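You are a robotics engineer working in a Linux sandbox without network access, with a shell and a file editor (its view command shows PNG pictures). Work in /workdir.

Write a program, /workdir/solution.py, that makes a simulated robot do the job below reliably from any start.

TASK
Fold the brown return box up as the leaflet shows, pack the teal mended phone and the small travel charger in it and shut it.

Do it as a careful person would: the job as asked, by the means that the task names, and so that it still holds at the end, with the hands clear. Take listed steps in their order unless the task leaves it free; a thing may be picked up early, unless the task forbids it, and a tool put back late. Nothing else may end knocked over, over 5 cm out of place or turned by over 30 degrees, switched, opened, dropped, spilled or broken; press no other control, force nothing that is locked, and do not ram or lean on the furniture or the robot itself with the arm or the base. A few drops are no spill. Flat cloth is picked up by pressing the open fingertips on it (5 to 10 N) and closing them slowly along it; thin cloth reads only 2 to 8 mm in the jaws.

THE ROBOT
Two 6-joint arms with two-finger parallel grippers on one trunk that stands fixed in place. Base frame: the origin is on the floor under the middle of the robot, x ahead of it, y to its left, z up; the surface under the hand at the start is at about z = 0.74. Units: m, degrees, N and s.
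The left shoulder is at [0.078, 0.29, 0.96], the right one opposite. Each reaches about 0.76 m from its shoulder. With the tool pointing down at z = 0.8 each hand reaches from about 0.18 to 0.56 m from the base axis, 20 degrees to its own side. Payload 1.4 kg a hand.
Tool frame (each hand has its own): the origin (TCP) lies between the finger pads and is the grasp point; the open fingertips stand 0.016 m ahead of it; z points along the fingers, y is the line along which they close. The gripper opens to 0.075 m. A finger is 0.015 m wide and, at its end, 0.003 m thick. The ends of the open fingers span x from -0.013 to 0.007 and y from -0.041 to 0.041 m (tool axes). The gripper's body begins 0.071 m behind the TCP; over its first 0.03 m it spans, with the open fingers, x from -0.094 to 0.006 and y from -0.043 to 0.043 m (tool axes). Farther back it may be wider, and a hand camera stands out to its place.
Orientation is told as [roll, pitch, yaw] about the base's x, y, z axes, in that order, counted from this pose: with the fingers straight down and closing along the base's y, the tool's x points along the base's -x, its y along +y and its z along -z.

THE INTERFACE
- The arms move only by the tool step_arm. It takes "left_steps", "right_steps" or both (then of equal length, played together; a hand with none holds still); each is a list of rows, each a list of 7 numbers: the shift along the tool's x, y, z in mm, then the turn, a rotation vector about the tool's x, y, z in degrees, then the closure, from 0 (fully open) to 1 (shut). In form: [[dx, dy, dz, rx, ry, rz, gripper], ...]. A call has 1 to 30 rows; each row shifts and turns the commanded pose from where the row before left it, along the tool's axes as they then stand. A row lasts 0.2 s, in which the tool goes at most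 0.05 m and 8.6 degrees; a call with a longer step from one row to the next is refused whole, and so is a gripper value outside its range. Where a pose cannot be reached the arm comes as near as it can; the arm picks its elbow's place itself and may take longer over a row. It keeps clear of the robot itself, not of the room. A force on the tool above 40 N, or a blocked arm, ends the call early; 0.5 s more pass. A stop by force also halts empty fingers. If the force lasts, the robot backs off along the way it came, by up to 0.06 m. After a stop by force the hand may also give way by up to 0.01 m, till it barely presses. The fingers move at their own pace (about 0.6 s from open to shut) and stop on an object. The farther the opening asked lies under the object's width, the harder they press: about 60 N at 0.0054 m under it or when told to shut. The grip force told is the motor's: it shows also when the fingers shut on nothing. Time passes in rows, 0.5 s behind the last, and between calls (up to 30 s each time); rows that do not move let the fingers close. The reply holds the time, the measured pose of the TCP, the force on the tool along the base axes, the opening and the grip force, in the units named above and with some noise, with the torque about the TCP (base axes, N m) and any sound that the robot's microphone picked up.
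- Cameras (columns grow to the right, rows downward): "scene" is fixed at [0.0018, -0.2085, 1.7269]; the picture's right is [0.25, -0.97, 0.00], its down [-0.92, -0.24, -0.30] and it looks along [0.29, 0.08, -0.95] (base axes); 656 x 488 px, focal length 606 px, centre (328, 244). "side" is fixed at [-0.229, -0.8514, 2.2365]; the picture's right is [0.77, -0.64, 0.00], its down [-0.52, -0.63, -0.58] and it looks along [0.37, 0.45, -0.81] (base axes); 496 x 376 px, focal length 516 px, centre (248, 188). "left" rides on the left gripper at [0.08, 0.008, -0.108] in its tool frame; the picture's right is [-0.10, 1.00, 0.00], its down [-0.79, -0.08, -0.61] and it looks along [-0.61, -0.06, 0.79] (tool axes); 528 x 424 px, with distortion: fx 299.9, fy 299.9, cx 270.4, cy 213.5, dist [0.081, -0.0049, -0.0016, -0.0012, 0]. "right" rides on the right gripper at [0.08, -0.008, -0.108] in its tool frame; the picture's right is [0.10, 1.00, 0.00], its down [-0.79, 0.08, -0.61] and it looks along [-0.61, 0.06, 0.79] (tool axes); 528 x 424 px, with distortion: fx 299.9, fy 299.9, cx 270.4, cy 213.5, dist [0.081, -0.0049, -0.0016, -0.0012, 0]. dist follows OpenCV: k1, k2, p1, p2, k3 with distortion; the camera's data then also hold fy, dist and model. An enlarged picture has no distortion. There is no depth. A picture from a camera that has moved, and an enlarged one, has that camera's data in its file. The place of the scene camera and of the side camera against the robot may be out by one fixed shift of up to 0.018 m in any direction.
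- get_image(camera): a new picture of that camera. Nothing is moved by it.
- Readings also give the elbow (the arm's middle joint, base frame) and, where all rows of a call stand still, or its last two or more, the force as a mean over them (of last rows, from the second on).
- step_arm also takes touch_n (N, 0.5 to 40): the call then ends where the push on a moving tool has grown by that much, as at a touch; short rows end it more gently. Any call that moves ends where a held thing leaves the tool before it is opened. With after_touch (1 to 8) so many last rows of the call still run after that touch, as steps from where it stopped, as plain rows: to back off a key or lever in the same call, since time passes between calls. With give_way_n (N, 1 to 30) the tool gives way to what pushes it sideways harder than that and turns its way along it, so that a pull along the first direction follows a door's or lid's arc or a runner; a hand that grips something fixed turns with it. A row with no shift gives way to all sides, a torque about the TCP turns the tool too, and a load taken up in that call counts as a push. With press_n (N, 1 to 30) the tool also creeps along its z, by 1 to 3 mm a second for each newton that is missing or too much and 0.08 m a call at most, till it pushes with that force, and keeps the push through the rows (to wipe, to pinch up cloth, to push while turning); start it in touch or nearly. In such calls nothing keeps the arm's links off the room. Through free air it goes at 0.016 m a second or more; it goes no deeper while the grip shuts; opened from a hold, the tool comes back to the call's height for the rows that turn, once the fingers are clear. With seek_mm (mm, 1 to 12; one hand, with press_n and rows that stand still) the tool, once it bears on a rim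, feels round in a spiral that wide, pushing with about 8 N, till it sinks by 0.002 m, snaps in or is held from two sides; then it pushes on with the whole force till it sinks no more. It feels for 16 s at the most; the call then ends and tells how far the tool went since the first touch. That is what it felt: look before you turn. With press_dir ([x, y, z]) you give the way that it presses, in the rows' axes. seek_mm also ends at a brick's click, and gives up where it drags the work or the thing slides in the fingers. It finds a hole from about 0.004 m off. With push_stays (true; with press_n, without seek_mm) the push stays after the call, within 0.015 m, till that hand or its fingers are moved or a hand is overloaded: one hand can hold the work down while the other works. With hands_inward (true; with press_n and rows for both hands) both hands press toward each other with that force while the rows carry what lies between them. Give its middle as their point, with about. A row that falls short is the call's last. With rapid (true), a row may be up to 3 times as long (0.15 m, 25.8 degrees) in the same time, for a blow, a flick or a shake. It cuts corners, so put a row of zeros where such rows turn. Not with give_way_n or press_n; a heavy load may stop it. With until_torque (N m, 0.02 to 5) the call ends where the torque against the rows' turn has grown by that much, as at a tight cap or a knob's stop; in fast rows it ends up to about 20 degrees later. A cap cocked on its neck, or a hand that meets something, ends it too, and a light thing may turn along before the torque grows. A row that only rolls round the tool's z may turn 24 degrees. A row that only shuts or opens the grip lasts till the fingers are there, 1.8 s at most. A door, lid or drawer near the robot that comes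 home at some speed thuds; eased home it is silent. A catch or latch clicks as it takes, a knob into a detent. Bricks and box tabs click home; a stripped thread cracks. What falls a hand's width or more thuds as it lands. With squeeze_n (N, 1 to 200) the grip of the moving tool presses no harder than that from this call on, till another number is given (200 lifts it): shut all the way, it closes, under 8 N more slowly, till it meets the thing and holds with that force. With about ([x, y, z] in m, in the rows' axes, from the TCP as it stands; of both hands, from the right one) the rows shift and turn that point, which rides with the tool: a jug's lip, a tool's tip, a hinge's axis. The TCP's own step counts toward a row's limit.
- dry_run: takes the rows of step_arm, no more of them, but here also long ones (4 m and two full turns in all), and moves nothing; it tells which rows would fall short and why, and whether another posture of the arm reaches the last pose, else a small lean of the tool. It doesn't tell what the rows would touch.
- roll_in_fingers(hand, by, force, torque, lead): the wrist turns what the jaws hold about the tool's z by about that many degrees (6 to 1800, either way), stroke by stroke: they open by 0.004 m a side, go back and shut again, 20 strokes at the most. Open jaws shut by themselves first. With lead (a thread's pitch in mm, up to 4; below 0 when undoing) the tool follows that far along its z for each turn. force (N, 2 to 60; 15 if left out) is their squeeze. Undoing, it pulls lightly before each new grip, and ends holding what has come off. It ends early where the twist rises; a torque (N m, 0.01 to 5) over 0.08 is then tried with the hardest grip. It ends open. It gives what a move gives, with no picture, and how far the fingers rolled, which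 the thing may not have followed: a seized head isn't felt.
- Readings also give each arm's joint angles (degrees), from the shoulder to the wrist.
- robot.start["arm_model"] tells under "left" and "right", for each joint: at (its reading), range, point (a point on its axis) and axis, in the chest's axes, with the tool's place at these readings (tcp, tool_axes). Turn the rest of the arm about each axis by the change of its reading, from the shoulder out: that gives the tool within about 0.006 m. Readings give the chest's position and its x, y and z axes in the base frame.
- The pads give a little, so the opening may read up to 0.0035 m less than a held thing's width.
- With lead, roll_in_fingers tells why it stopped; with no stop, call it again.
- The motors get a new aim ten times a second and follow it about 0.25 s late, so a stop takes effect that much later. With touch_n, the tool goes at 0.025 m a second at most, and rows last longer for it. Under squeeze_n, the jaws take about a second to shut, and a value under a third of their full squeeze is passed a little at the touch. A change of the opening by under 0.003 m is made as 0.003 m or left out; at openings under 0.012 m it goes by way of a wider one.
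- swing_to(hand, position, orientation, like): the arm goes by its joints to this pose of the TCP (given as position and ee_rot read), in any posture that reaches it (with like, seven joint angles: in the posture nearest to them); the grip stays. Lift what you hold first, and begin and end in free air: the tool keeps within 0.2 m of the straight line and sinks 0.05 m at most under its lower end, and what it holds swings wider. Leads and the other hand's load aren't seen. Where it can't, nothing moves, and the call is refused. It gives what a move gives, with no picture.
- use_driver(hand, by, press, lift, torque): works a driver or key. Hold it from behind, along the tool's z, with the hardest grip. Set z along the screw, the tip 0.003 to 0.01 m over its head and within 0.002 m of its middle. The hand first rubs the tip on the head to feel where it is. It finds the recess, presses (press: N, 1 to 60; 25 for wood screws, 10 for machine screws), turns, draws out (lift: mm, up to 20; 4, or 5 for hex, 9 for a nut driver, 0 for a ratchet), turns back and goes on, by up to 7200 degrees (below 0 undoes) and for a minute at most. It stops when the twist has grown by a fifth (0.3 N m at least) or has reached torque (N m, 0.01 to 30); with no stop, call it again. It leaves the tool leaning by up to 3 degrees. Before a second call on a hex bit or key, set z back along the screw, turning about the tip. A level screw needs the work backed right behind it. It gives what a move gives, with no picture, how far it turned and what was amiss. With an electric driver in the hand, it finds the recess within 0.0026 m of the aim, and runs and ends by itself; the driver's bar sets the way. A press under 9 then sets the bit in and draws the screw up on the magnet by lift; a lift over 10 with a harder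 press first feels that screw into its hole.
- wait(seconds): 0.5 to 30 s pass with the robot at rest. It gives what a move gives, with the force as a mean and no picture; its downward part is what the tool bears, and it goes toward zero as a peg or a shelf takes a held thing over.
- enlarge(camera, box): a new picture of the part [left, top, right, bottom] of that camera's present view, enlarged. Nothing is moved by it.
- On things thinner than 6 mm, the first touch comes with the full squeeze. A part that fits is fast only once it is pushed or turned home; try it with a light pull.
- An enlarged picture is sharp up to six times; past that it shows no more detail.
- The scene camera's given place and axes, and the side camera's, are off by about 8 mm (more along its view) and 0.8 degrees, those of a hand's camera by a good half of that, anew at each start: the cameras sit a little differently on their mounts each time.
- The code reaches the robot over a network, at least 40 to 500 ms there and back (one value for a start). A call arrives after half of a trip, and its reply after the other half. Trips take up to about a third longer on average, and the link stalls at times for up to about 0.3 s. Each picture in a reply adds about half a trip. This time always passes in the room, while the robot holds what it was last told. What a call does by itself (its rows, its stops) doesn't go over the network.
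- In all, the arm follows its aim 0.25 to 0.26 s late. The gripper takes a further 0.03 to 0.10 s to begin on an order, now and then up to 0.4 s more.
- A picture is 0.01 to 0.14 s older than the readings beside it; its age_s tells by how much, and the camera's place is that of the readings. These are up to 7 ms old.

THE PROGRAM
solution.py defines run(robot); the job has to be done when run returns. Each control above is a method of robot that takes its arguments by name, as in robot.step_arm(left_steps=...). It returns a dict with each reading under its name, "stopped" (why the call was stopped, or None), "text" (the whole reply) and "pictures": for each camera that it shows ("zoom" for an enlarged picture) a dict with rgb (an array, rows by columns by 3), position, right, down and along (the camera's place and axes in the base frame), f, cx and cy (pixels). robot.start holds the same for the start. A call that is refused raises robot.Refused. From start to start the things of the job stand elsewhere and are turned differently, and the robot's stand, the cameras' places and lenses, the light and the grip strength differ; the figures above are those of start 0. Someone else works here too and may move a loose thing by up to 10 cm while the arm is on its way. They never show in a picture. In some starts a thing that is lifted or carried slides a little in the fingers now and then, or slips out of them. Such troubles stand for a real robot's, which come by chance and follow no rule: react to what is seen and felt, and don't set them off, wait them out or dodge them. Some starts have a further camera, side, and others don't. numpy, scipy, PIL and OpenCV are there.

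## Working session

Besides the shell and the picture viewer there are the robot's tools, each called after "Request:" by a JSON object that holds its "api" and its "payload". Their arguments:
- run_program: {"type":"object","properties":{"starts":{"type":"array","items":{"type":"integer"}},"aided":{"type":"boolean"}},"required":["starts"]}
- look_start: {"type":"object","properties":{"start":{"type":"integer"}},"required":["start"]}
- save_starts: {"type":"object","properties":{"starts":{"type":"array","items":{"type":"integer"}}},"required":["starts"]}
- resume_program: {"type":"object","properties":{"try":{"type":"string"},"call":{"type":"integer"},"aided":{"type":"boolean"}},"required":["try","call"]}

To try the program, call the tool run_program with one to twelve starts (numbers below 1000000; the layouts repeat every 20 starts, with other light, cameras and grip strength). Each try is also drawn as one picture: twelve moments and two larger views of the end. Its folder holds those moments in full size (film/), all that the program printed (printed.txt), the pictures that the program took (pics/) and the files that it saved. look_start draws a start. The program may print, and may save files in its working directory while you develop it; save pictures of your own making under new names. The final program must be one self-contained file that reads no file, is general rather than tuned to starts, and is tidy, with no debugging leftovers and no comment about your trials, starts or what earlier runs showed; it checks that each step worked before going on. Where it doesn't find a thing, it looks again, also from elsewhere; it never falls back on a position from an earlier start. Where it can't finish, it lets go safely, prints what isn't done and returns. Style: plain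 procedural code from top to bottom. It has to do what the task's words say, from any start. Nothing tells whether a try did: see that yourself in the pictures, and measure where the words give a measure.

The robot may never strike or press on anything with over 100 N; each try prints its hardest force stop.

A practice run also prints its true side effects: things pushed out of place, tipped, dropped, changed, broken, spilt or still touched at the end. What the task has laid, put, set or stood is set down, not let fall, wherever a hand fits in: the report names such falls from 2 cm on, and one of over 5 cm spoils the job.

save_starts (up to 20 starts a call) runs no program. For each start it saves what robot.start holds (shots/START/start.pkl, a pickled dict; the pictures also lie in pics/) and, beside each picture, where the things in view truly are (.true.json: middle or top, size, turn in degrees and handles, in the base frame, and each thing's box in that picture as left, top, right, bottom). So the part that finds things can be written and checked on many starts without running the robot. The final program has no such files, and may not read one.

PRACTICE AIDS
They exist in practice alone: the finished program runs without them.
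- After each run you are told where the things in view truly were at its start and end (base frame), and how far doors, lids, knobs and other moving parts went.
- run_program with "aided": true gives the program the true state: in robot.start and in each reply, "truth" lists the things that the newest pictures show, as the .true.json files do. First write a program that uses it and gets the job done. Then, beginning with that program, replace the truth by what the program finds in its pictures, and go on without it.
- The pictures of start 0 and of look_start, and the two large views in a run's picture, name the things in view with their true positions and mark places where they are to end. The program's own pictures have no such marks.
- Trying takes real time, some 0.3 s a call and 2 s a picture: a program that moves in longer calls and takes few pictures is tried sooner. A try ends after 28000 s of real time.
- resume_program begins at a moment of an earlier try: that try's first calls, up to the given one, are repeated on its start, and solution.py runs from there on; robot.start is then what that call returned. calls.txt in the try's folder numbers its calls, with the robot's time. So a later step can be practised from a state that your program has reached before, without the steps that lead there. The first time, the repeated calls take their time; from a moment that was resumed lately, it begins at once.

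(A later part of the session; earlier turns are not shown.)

```bash
cd /workdir; cat src/dev.py src/e_cal.py src/x.py; ls w; cat runs/054_start6/solution.py 2>/dev/null | tail -50; ls runs/054_start6 | head -30
```

```text
# ---------------------------------------------------------------- development only
import pickle, time, os
np.set_printoptions(suppress=True, precision=1, linewidth=200)


class Counted:
    def __init__(self, robot, n=0):
        self.robot, self.n, self.start, self.Refused, self.last = robot, n, robot.start, robot.Refused, robot.start

    def __getattr__(self, name):
        def call(**kw):
            self.n += 1
            self.last = getattr(self.robot, name)(**kw)
            for l in self.last["text"].splitlines():
                if "heard" in l: print("   >>", self.n, l)
            return self.last
        return call


def ckpt(name):
    pickle.dump(({k: v for k, v in S.items() if k != "robot"}, S["robot"].n), open(f"ck_{name}.pkl", "wb"))
    print(f"== ckpt {name} call {S['robot'].n} t={S['reply']['time_s']}")


def restore(robot, path):
    state, n = pickle.load(open(path, "rb"))
    S.clear(); S.update(state); S["robot"] = Counted(robot, n)


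def truth():
    return {t["name"].replace("brown return box", "").strip() or "box": t for t in S["robot"].last.get("truth", [])}


def tell(label="", *hands):
    t = truth()
    s = label
    for k, v in t.items():
        if "now" in v and "peak" not in label and "angles" in S: S["angles"][short(k)] = v["now"]
    for h in hands:
        s += f" {h[0]}tip {carry(inv(S['box']), tip(h)[:3, 3]) * 1000} w {S[h]['width'] * 1000:.1f} F {np.array(S['reply'][h + '_wrist_force'])}"
    if "box" in t: s += f" box {t['box']['centre']} {t['box']['yaw']} tilt {t['box']['tilt']}"
    s += " | " + ", ".join(f"{short(k).replace('left ', 'L').replace('right ', 'R')} {v['now']:.0f}" for k, v in t.items() if "now" in v and abs(v["now"]) > 0.9)
    snd = {k: v for k, v in S["reply"].items() if "sound" in k or "hear" in k}
    print(s, snd or "")


def keep(name, picture):
    pickle.dump((picture, truth(), {k: S[k] for k in ("box", "angles", "gauge") if k in S}), open(f"p_{name}.pkl", "wb"))
    cv2.imwrite(f"p_{name}.png", picture["rgb"][..., ::-1])


def snap(name, r=0.15, c=None):
    c = S["box"][:3, 3] if c is None else c
    keep(name, look_closely(c + corners((-r * 700, r * 700), (-r * 700, r * 700), (0, 40))))


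def short(k):
    return {"front wall": "front", "wall top": "top", "inner wall": "inner", "back wall": "back", "lid flap": "flap"}.get(k, k.replace("lid wing", "wing"))


def cheat(name=None):
    """Follow the box by the truth (aided runs only)."""
    p = look_closely(spot(0, 30) + corners((-190, 190), (-190, 190), (0, 40)))
    t = truth()
    if "box" in t:
        T = lying(*t["box"]["centre"][:2], t["box"]["yaw"] * DEG)
        if "gauge" not in S: S["gauge"] = S["box"] @ inv(T)
        S["box"] = S["gauge"] @ T
    for k, v in t.items():
        if "now" in v: S["angles"][short(k)] = v["now"]
    if name:
        keep(name, p); tell(name)


def peek(label, *hands):
    p = look(hands[0])
    t = truth()
    keep(f"{S['robot'].n}_" + label.replace(" ", "_"), p)
    tell(label, *hands)


def closure(width):
    return float(np.clip(1 - width / 0.075, 0, 1))


observe = cheat


def inbox_(p):
    return carry(inv(S["box"]), p) * 1000


def trace(hand, T):
    p = look(S["trace"] if S["trace"] in HANDS else hand)
    keep(f"{S['robot'].n}_tr", p)
    t = truth()
    print(f"w{S[hand]['width'] * 1000:.0f}", inbox_(tip(hand)[:3, 3]), inbox_(tip(hand)[:3, 3]) - inbox_(T[:3, 3]), "F", inbox_(np.array(S["reply"][hand + "_wrist_force"]) / 1000 + S["box"][:3, 3]),
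          ", ".join(f"{short(k).replace('left ', 'L').replace('right ', 'R')} {v['now']:.0f}" for k, v in t.items() if "now" in v and abs(v["now"]) > 2.9 and any(w in k for w in S.get("watch", [""]))))


def model_force(hand):
    q = S[hand]["q"]; T = true_tip(hand, q)
    J = np.array([np.r_[(true_tip(hand, q + e * 1e-5) - T)[:3, 3], rotvec(true_tip(hand, q + e * 1e-5)[:3, :3] @ T[:3, :3].T)] for e in np.eye(6)]) / 1e-5
    return inbox_(np.linalg.solve(J, STIFFNESS * (S[hand]["aim"] - q))[:3] / 1000 + S["box"][:3, 3])


def extra():
    return [l for l in S["reply"]["text"].splitlines() if not l.startswith(("left", "right", "chest", "time"))]


def survey(hand, plan):
    middle = carry(S["box"], (0, 0.02, 0))
    heading = np.arctan2(*(middle - ARM_FOOT[hand])[1::-1])
    for i, (pitch, roll, turn, distance) in enumerate(plan):
        for extra in range(0, 40, 5):
            R = rz(heading) @ ry(-(pitch + extra) * DEG) @ rx(roll * DEG) @ POINT_DOWN @ rz(turn * DEG)
            T = viewpoint(hand, middle, R, distance)
            if slack(hand, T) > 3: break
        else:
            continue
        a = S[hand]["aim"]; b = joints_for(hand, T)
        n = int(np.abs(b - a).max() / (6 * DEG)) + 1
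        send({hand: list(np.linspace(a, b, n + 1)[1:]) + [b] * 2})
        p = look(hand)
        ok = use_view(p)
        if not ok: print(hand, i, extra, "no fit")
        if i == 0: calibrate()


def startup(robot):
    begin(Counted(robot))
    for hand in HANDS:
        swing(hand, park(hand))
    S["scene"] = look("scene")
    score, S["box"] = search_blank(S["scene"])
    print("blank", score, S["box"][:3, 3] * 1000, yaw_of(S["box"]) / DEG)
    S.update(spells=[S["box"]], scene_views=[], errors=np.zeros(42))
    print(use_view(look_closely(carry(S["box"], np.c_[OUTLINE * 1.1, 0 * OUTLINE[:, 0]]))))
    calibrate()
    plan = [(5, 0, 0, .36), (0, 0, 60, .3), (25, 25, 50, .26), (30, 0, 0, .2), (25, -25, -50, .26), (0, 0, -60, .28), (0, 0, 0, .22)]
    for hand in HANDS:
        survey(hand, plan)
        go(hand, shifted(tip(hand), UP * .08), park(hand))
    t = time.process_time()
    r = calibrate()
    S["calibrated"] = True
    print("cal", time.process_time() - t, np.sqrt((r ** 2).mean()), np.abs(r).max(), [len(S[h]["apexes"]) for h in HANDS], S["box"][:3, 3] * 1000, yaw_of(S["box"]) / DEG)
    ckpt("cal")


def run(robot):
    restore(robot, "/workdir/runs/076_start6/ck_packed.pkl")
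    shut_lid()
    cheat("shut")
a.png
b.png
base.py
body.pkl
cal.pkl
crop.py
e1.py
feat.py
geo.py
kin.py
lay.pkl
lay.py
lib.py
m.png
mont.py
rect.png
rect.py
sc0.png
sc12.png
sc16.png
sc4.png
sc8.png
t1.py
t10.py
t11.py
t12.py
t13.py
t14.py
t15.py
t2.py
t20.py
t21.py
t22.py
t23.py
t24.py
t25.py
t26.py
t27.py
t28.py
t29.py
t3.py
t4.py
t5.py
t6.py
t7.py
t8.py
t9.py


def fold_over(hand, name, R, radius, peak, along=0.0, force=6):
    angles = np.r_[np.arange(10, peak, 5), peak, peak]
    H = crease(name)
    poses, normals = arc(H, R, angles, radius, along)
    pushes = [[(n * force - H[:3, 0] * np.interp(a, (20, 50), (1.5, 0)), None)] for a, n in zip(angles, normals)]
    track(hand, poses, pushes)
    peek(name + " peak", hand)
    ease_off(hand, poses[-5:15:-1])
    go(hand, drawn_back(tip(hand), 0.05), pace=0.008)
    peek("done", hand)


def run(robot):
    restore(robot, "/workdir/runs/052_start6/ck_pressed.pkl")
    unpin("left")
    ease_off("right", [tip("right")] * 2)
    set_grip("right", closure(0.025), squeeze_n=200)
    for h in HANDS: withdraw(h)
    cheat("locked")
    ckpt("locked")
    print(S["edge"][:3, 3], inv(S["box"]) @ S["edge"])
    goal = station(0, 0.36, 0.2)
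    S["aside"] = 15
    hold = at_front((-58.1, 20), 0)
    come_to("right", hold, closure(0.03))
    set_grip("right", 1.0, rows=5, squeeze_n=30)
    D = goal @ inv(S["box"])
    go("right", D @ hold, pace=0.01, within=0.002)
    set_grip("right", closure(0.03), rows=3, squeeze_n=200)
    withdraw("right")
    cheat("moved")
    name = "flap"
    H = crease(name)
    out = heading(H[:3, 0])
    pin("right", carry(H, (-0.075, 0, CARD / 2)), leans_of("right", out + 180, (40, 48, 30)))
    R = leaning(out, 50, out + 90)
    table = [touching(R, carry(H, (r, 0, -CARD / 2 - 0.006)), -UP) for r in (0.046, 0.040, 0.034, 0.029, 0.025, 0.023)]
    come_to("left", shifted(table[0], UP * 0.004), 1.0)
    follow("left", [shifted(table[0], UP * 0.001)] + table, [[(-UP * 0.5 - H[:3, 0] * f, None)] for f in (0, 0, 0.5, 1, 1, 2, 2)], rest=1)
    peek("under", "left")
    ckpt("under")
    S["trace"] = "left"; S["watch"] = ["flap", "lid", "back wall"]
    fold_over("left", name, R, 0.023, 178)
    unpin("right")
    for hand in HANDS:
        withdraw(hand)
    cheat("flap")
    ckpt("flap")
calls.txt
ck_flap.pkl
ck_locked.pkl
ck_under.pkl
film
film.png
p_425_under.pkl
p_425_under.png
p_427_tr.pkl
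p_427_tr.png
p_429_tr.pkl
p_429_tr.png
p_431_tr.pkl
p_431_tr.png
p_433_tr.pkl
p_433_tr.png
p_435_tr.pkl
p_435_tr.png
p_437_tr.pkl
p_437_tr.png
p_439_tr.pkl
p_439_tr.png
p_441_tr.pkl
p_441_tr.png
p_443_tr.pkl
p_443_tr.png
p_445_tr.pkl
p_445_tr.png
p_447_tr.pkl
p_447_tr.png
```

```bash
cd /workdir; for r in 049 050 051 052 053; do echo "=== $r"; sed -n '/^def run/,$p' runs/${r}_start6/solution.py; tail -30 runs/${r}_start6/printed.txt | cut -c1-220; done
```

```text
=== 049
def run(robot):
    restore(robot, "/workdir/runs/029_start6/ck_ears.pkl")
    S["watch"] = ["front", "top", "inner", "side"]
    hold_upright(far_side(), (35, 30))
    S["trace"] = "right"
    raise_front()
    T = S["right"]["goal"]
    let_go()
    trace("right", T)
    push_side("left side")
    trace("right", T); tell()
    ckpt("pushed")
    close_front()
    tell()
    ease_off("right", [tip("right")] * 2)
    set_grip("right", closure(0.03), squeeze_n=200)
    go("right", drawn_back(tip("right"), 0.05), pace=0.01)
    for hand in HANDS: withdraw(hand)
    cheat("front")
    snap("front2", .12)
    ckpt("front")
w44 [-29.8 -57.4  37.9] [ 0.2 -0.  -1.9] F [-0.6 -3.7  7.3] top 68, Lfront ear 91, inner 15, front 90, Lside 92, Rfront ear 97, Rside 85
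w44 [-29.3 -58.1  32.7] [ 0.7 -2.4  0. ] F [ 0.5 -4.3 11.2] Lfront ear 91, top 70, front 90, inner 35, Lside 92, Rfront ear 96, Rside 85
w44 [-33.2 -55.5  19.8] [ -3.2   0.1 -12.8] F [ 0.8 -0.8  4.7] Lfront ear 89, top 96, front 87, inner 35, Lside 90, Rfront ear 90, Rside 90
== ckpt capped call 314 t=457.6
w44 [-33.8 -55.3  14.9] [ -3.8   1.  -14.2] F [-0.  -0.8  4.9] Lfront ear 90, top 97, front 88, inner 40, Lside 90, Rfront ear 90, Rside 90
w44 [-35.5 -56.8  15.9] [ -5.5  -0.5 -13.3] F [-1.2  0.1  3.4] Lfront ear 89, top 97, front 88, inner 38, Lside 90, Rfront ear 89, Rside 90
w44 [-35.3 -57.4  16. ] [ -5.3  -1.1 -13.1] F [-0.2  0.8  4.2] Lfront ear 89, top 97, front 88, inner 38, Lside 90, Rfront ear 89, Rside 90
w44 [-35.3 -58.   15.8] [ -5.3  -1.7 -13.3] F [0.2 1.9 3.9] Lfront ear 89, top 97, front 88, inner 38, Lside 90, Rfront ear 89, Rside 90
w44 [-35.1 -59.5  15.8] [ -5.1  -3.2 -13.3] F [0.2 1.8 2.9] Lfront ear 89, top 97, front 88, inner 38, Lside 90, Rfront ear 89, Rside 90
w44 [-36.8 -64.2  17. ] [-6.8 -6.4 -8.6] F [-1.4  0.3  3.3] Lfront ear 89, top 97, front 87, inner 37, Lside 90, Rfront ear 89, Rside 90
w44 [-36.6 -64.4  17.2] [-6.6 -6.6 -8.4] F [-2.9 -0.4  3. ] Lfront ear 89, top 97, front 88, inner 37, Lside 90, Rfront ear 89, Rside 90
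w44 [-36.  -63.7  17.4] [-6.  -5.8 -8.2] F [-1.6  0.1  4.6] Lfront ear 89, top 97, front 88, inner 37, Lside 90, Rfront ear 89, Rside 90
w44 [-35.3 -63.1  17.5] [-5.3 -5.3 -8.1] F [-2.6 -1.2  4.4] Lfront ear 89, top 97, front 88, inner 37, Lside 90, Rfront ear 89, Rside 90
w44 [-34.8 -62.9  17.3] [-4.8 -5.1 -8.3] F [-2.5 -0.9  4.1] Lfront ear 89, top 97, front 88, inner 37, Lside 90, Rfront ear 89, Rside 90
w44 [-28.5 -60.5  12.5] [ 1.5 -0.2 -9.8] F [-2.4 -0.   3.1] Lfront ear 89, top 97, inner 38, front 88, Lside 90, Rfront ear 89, Rside 90
w44 [-28.5 -62.9  12.9] [ 1.5 -2.7 -9.4] F [-0.9  0.   4. ] Lfront ear 89, top 97, inner 38, front 88, Lside 90, Rfront ear 89, Rside 90
w44 [-29.1 -63.9  13.6] [ 0.9 -3.7 -8.8] F [-1.1  0.1  2.7] Lfront ear 89, top 97, inner 38, front 88, Lside 90, Rfront ear 89, Rside 90
w44 [-29.  -64.7  13.6] [ 1.  -4.4 -8.8] F [0.  0.5 3.7] Lfront ear 89, top 97, inner 39, front 88, Lside 90, Rfront ear 89, Rside 90
w44 [-29.3 -65.1  13.3] [ 0.7 -4.8 -9. ] F [ 0.6 -1.2  3.7] Lfront ear 89, top 97, inner 39, front 88, Lside 90, Rfront ear 89, Rside 90
== ckpt sloped call 344 t=474.6
w24 [-35.  -68.4   5.6] [ -5.  -17.3 -16.6] F [-0.  -3.9  4.2] Lfront ear 89, inner 60, front 89, top 96, Lside 90, Rfront ear 89, Rside 90
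STOP stopped in row 3 (right hand): the held thing left the tool; the commanded pose is now the measured one
w17 [-35.  -65.2   5.8] [ -5.   -7.1 -10.2] F [ 0.5 -0.7  0.2] Lfront ear 90, inner 91, front 90, top 76, Lside 88, Rfront ear 90, Rside 88
STOP stopped in row 3 (right hand): the held thing left the tool; the commanded pose is now the measured one
w13 [-34.2 -64.4   6. ] [ -4.2  -6.3 -10. ] F [-0.6 -0.8  0.4] Lfront ear 90, inner 102, front 90, top 71, Lside 88, Rfront ear 90, Rside 88
w9 [-34.2 -64.4   6.1] [-4.2 -6.3 -9.9] F [-0.2 -1.9  0. ] Lfront ear 90, inner 110, front 90, top 70, Lside 88, Rfront ear 90, Rside 88
== ckpt squeezed call 354 t=483.3
 box [0.345, 0.138, 0.748] 2.0 tilt 0 | Lfront ear 90, inner 110, front 90, top 70, Lside 88, Lback ear 50, Rfront ear 90, Lwing 1, Rside 88, Rback ear 79 
front box [0.342, 0.108, 0.748] 7.0 tilt 0 | Lwing 1, lid -1, Lback ear 50, Rback ear 79, Lside 74 
== ckpt front call 363 t=498.4
=== 050
def run(robot):
    restore(robot, "/workdir/runs/049_start6/ck_squeezed.pkl")
    S["watch"] = ["front", "top", "inner", "side"]
    S["trace"] = "right"
    T = tip("right")
    set_grip("right", 1.0, rows=4, squeeze_n=12)
    print(S["reply"]["text"])
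    trace("right", T)
    for f in (6, 12, 18, 25):
        push("right", -UP * f)
        trace("right", T)
        print({k: v for k, v in S["reply"].items() if not k.startswith(("left", "right", "chest", "text", "pictures", "truth"))}, S["reply"]["right_grasp_force"])
    snap("pressed", .1)
    ckpt("pressed")
right_mean force: [-0.65, -1.43, 0.17]
right_torque: [0.11, 0.09, 0.06]
right_width: 0.0087
right_grasp_force: 30.1
right_joint angles: [55.5, 51.1, 0.0, 77.9, 46.6, 101.2, 55.9]
right_elbow: [0.1879, -0.114, 1.1258]
right joints allow a turn about the tool's z of: [60.0, -80.0]
chest position: [0.0001, 0.0003, 0.96]
chest axes: [[1.0, 0.0, 0.0], [0.0, 1.0, 0.0], [0.0, 0.0, 1.0]]
w9 [-34.6 -64.2   6.2] [-0.4  0.1  0.1] F [ 0.3 -1.4  0.8] Lfront ear 90, inner 110, front 90, top 70, Lside 88, Rfront ear 90, Rside 88
w9 [-34.8 -64.6   5.8] [-0.6 -0.3 -0.4] F [ 1.8  0.7 11.6] Lfront ear 90, inner 110, front 90, top 70, Lside 88, Rfront ear 90, Rside 88
{'stopped': None, 'time_s': 486.4} 29.3
w9 [-35.  -65.5   5.1] [-0.7 -1.1 -1. ] F [ 0.3  1.3 16. ] Lfront ear 90, inner 110, front 90, top 71, Lside 88, Rfront ear 90, Rside 88
{'stopped': None, 'time_s': 487.8} 29.6
w9 [-36.3 -66.7   3.8] [-2.  -2.3 -2.3] F [ 0.9  0.1 23.5] Lfront ear 90, inner 109, front 90, top 71, Lside 88, Rfront ear 90, Rside 88
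{'stopped': None, 'time_s': 489.2} 29.9
Traceback (most recent call last):
  File "solution.py", line 1304, in run
    push("right", -UP * f)
    ~~~~^^^^^^^^^^^^^^^^^^
  File "solution.py", line 336, in push
    send({hand: list(np.linspace(arm["aim"], aim, rows + 1)[1:])})
    ~~~~^^^^^^^^^^^^^^^^^^^^^^^^^^^^^^^^^^^^^^^^^^^^^^^^^^^^^^^^^^
  File "solution.py", line 243, in send
    raise GiveUp(str({k: v for k, v in reply.items() if "out of reach" in k}))
<run_path>.GiveUp: {'right hand out of reach, approached as far as the arm can': "row 1 (row 1: the arm would meet the robot's body; short by 0.008 m and 1.0 degrees)"}
=== 051
def run(robot):
    restore(robot, "/workdir/runs/049_start6/ck_squeezed.pkl")
    S["watch"] = ["front", "top", "inner", "side"]
    S["trace"] = "right"
    ease_off("right", [tip("right")] * 2)
    T = tip("right")
    set_grip("right", closure(0.013), rows=4, squeeze_n=12)
    trace("right", T); print(S["reply"]["right_grasp_force"])
    set_grip("right", 1.0, rows=6, squeeze_n=12)
    trace("right", T); print(S["reply"]["right_grasp_force"])
    P = touching(leaning(75, 45, 180), spot(52, -63, 43), -UP)
    go("left", above(shifted(tip("left"), (0, .04, 0)), 0.1))
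    travel("left", above(shifted(P, (0, .06, 0)), 0.1), grip=1.0)
    go("left", shifted(P, UP * 0.008), pace=0.015, within=0.002)
    peek("over", "left", "right")
    go("left", P, pace=0.004)
    for f in (4, 8, 14, 20, 26):
        follow("left", [P] * 2, [[(-UP * f, None)]] * 2, rest=1)
        print([l for l in S["reply"]["text"].splitlines() if not l.startswith(("left", "right", "chest", "time"))])
        trace("left", P)
    snap("pressed", .1)
    ckpt("pressed")
w13 [-34.1 -63.7   6.3] [0.2 0.4 0.1] F [-0.1 -0.6 -0.3] Lfront ear 90, inner 103, front 89, top 71, Lside 88, Rfront ear 90, Rside 88
1.5
w9 [-34.1 -63.2   6.4] [0.2 0.9 0.2] F [-0.7  0.9 -0.1] Lfront ear 90, inner 109, front 90, top 71, Lside 88, Rfront ear 90, Rside 88
11.4
over ltip [ 53.  -64.8  54.6] w 0.0 F [ 1.1 -0.7 -0.3] rtip [-33.4 -63.3   6.7] w 9.1 F [-0.5  0.9  0.6] box [0.347, 0.139, 0.748] 2.0 tilt 0 | Lfront ear 90, inner 109, front 90, top 71, Rfront ear 90, Lside 88, Rside 8
[]
w0 [ 51.  -64.4  41. ] [-1.  -1.4 -3.9] F [-0.1 -1.6  3.3] Lfront ear 90, Rfront ear 90, inner 108, front 90, top 72, Rside 88, Lside 88
[]
w0 [ 51.5 -63.6  40.8] [-0.5 -0.6 -4.1] F [-0.8 -1.3  7.3] Lfront ear 90, Rfront ear 90, inner 108, front 90, top 72, Rside 88, Lside 88
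[]
w0 [ 52.5 -62.4  40. ] [ 0.5  0.6 -5. ] F [-2.4 -1.5 13.8] Lfront ear 90, Rfront ear 90, inner 108, front 90, top 72, Rside 88, Lside 88
[]
w0 [ 52.1 -62.7  38.8] [ 0.1  0.3 -6.2] F [-4.4 -0.5 16.3] Lfront ear 90, Rfront ear 90, inner 107, front 90, top 73, Rside 88, Lside 88
[]
w0 [ 52.2 -62.   37. ] [ 0.2  1.  -8. ] F [-3.   0.2 21.8] Lfront ear 90, Rfront ear 90, inner 103, front 90, top 78, Rside 88, Lside 88
== ckpt pressed call 378 t=505.9
=== 052
def run(robot):
    restore(robot, "/workdir/runs/051_start6/ck_pressed.pkl")
    S["watch"] = ["front", "top", "inner", "side"]
    S["trace"] = "right"
    T = tip("right")
    for f in (6, 10, 14, 18):
        follow("right", [T] * 2, [[(-UP * f, None)]] * 2, rest=1)
        print(extra())
        trace("right", T)
    P = S["left"]["goal"]
    for f in (30, 34):
        follow("left", [P] * 2, [[(-UP * f, None)]] * 2, rest=1)
        print(extra())
        trace("left", P)
    ckpt("pressed")
    unpin("left")
    trace("left", P)
    ease_off("right", [tip("right")] * 2)
    trace("right", T)
    set_grip("right", closure(0.02), squeeze_n=200)
    trace("right", T)
['heard: click, click']
['heard: click, click']
w9 [-33.3 -62.5   6. ] [-0.5  0.3 -0.7] F [-0.5  0.5  4.5] Lfront ear 90, Rfront ear 90, inner 100, front 90, top 80, Rside 88, Lside 88
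[]
w9 [-33.1 -62.3   5.9] [-0.3  0.4 -0.7] F [1.1 1.4 7.9] Lfront ear 90, Rfront ear 90, inner 99, front 90, top 82, Rside 88, Lside 88
[]
w9 [-32.8 -63.6   5.2] [ 0.  -0.9 -1.5] F [ 1.5  0.8 12.2] Lfront ear 90, Rfront ear 90, inner 98, front 90, top 83, Rside 89, Lside 89
[]
w9 [-33.3 -64.2   4.2] [-0.4 -1.4 -2.4] F [-0.8  0.1 11.7] Lfront ear 90, Rfront ear 90, inner 96, front 90, top 85, Rside 89, Lside 89
[]
w0 [ 49.7 -59.6  34.5] [ -2.3   3.4 -10.4] F [ 0.2 -1.7 27.8] Lfront ear 90, Rfront ear 90, inner 94, front 90, top 86, Rside 89, Lside 89
[]
w0 [ 51.5 -59.6  34.9] [ -0.5   3.4 -10. ] F [-2.1 -1.6 32.8] Lfront ear 90, Rfront ear 90, inner 92, front 90, top 89, Rside 89, Lside 89
== ckpt pressed call 390 t=514.8
w0 [ 46.6 -59.4  42.2] [-5.4  3.6 -2.8] F [ 2.5 -1.5 -1. ] Lfront ear 90, Rfront ear 90, inner 92, front 90, top 89, Rside 89, Lside 89
w9 [-33.  -62.9   1.9] [-0.2 -0.2 -4.8] F [ 0.2  0.7 -1.2] Lfront ear 90, Rfront ear 90, inner 92, front 90, top 89, Rside 89, Lside 89
w20 [-32.7 -63.    2.2] [ 0.1 -0.3 -4.5] F [ 1.7  2.3 -0.8] Lfront ear 90, Rfront ear 90, front 89, inner 91, top 88, Rside 89, Lside 89
=== 053
def run(robot):
    restore(robot, "/workdir/runs/052_start6/ck_pressed.pkl")
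    S["robot"].n = 397
    note(robot.start)
    for h in HANDS: swing(h, above(tip(h), 0.1)) 
    for h in HANDS: withdraw(h)
    cheat("locked")
    ckpt("locked")
    print(S["edge"][:3, 3], inv(S["box"]) @ S["edge"])
    goal = station(0, 0.36, 0.2)
    S["aside"] = 15
    hold = at_front((-58.1, 20), 0)
    come_to("right", hold, closure(0.03))
    set_grip("right", 1.0, rows=5, squeeze_n=30)
    D = goal @ inv(S["box"])
    go("right", D @ hold, pace=0.01, within=0.002)
    set_grip("right", closure(0.03), rows=3, squeeze_n=200)
    withdraw("right")
    cheat("moved")
    name = "flap"
    H = crease(name)
    out = heading(H[:3, 0])
    pin("right", carry(H, (-0.075, 0, CARD / 2)), leans_of("right", out + 180, (40, 48, 30)))
    R = leaning(out, 50, out + 90)
    table = [touching(R, carry(H, (r, 0, -CARD / 2 - 0.006)), -UP) for r in (0.046, 0.040, 0.034, 0.029, 0.025, 0.023)]
    come_to("left", shifted(table[0], UP * 0.004), 1.0)
    follow("left", [shifted(table[0], UP * 0.001)] + table, [[(-UP * 0.5 - H[:3, 0] * f, None)] for f in (0, 0, 0.5, 1, 1, 2, 2)], rest=1)
    peek("under", "left")
    ckpt("under")
    S["trace"] = "left"; S["watch"] = ["flap", "lid", "back wall"]
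    fold_over("left", name, R, 0.023, 178)
    unpin("right")
    for hand in HANDS:
        withdraw(hand)
    cheat("flap")
    ckpt("flap")
Traceback (most recent call last):
  File "solution.py", line 1315, in run
    for h in HANDS: swing(h, above(tip(h), 0.1))
                    ~~~~~^^^^^^^^^^^^^^^^^^^^^^^
  File "solution.py", line 204, in swing
    note(S["robot"].swing_to(hand=hand, position=pose[:3, 3].tolist(), orientation=angles.tolist()))
         ~~~~~~~~~~~~~~~~~~~^^^^^^^^^^^^^^^^^^^^^^^^^^^^^^^^^^^^^^^^^^^^^^^^^^^^^^^^^^^^^^^^^^^^^^^
  File "solution.py", line 1160, in call
    self.last = getattr(self.robot, name)(**kw)
                ~~~~~~~~~~~~~~~~~~~~~~~~~^^^^^^
Refused: it found no way there; nothing moved
```

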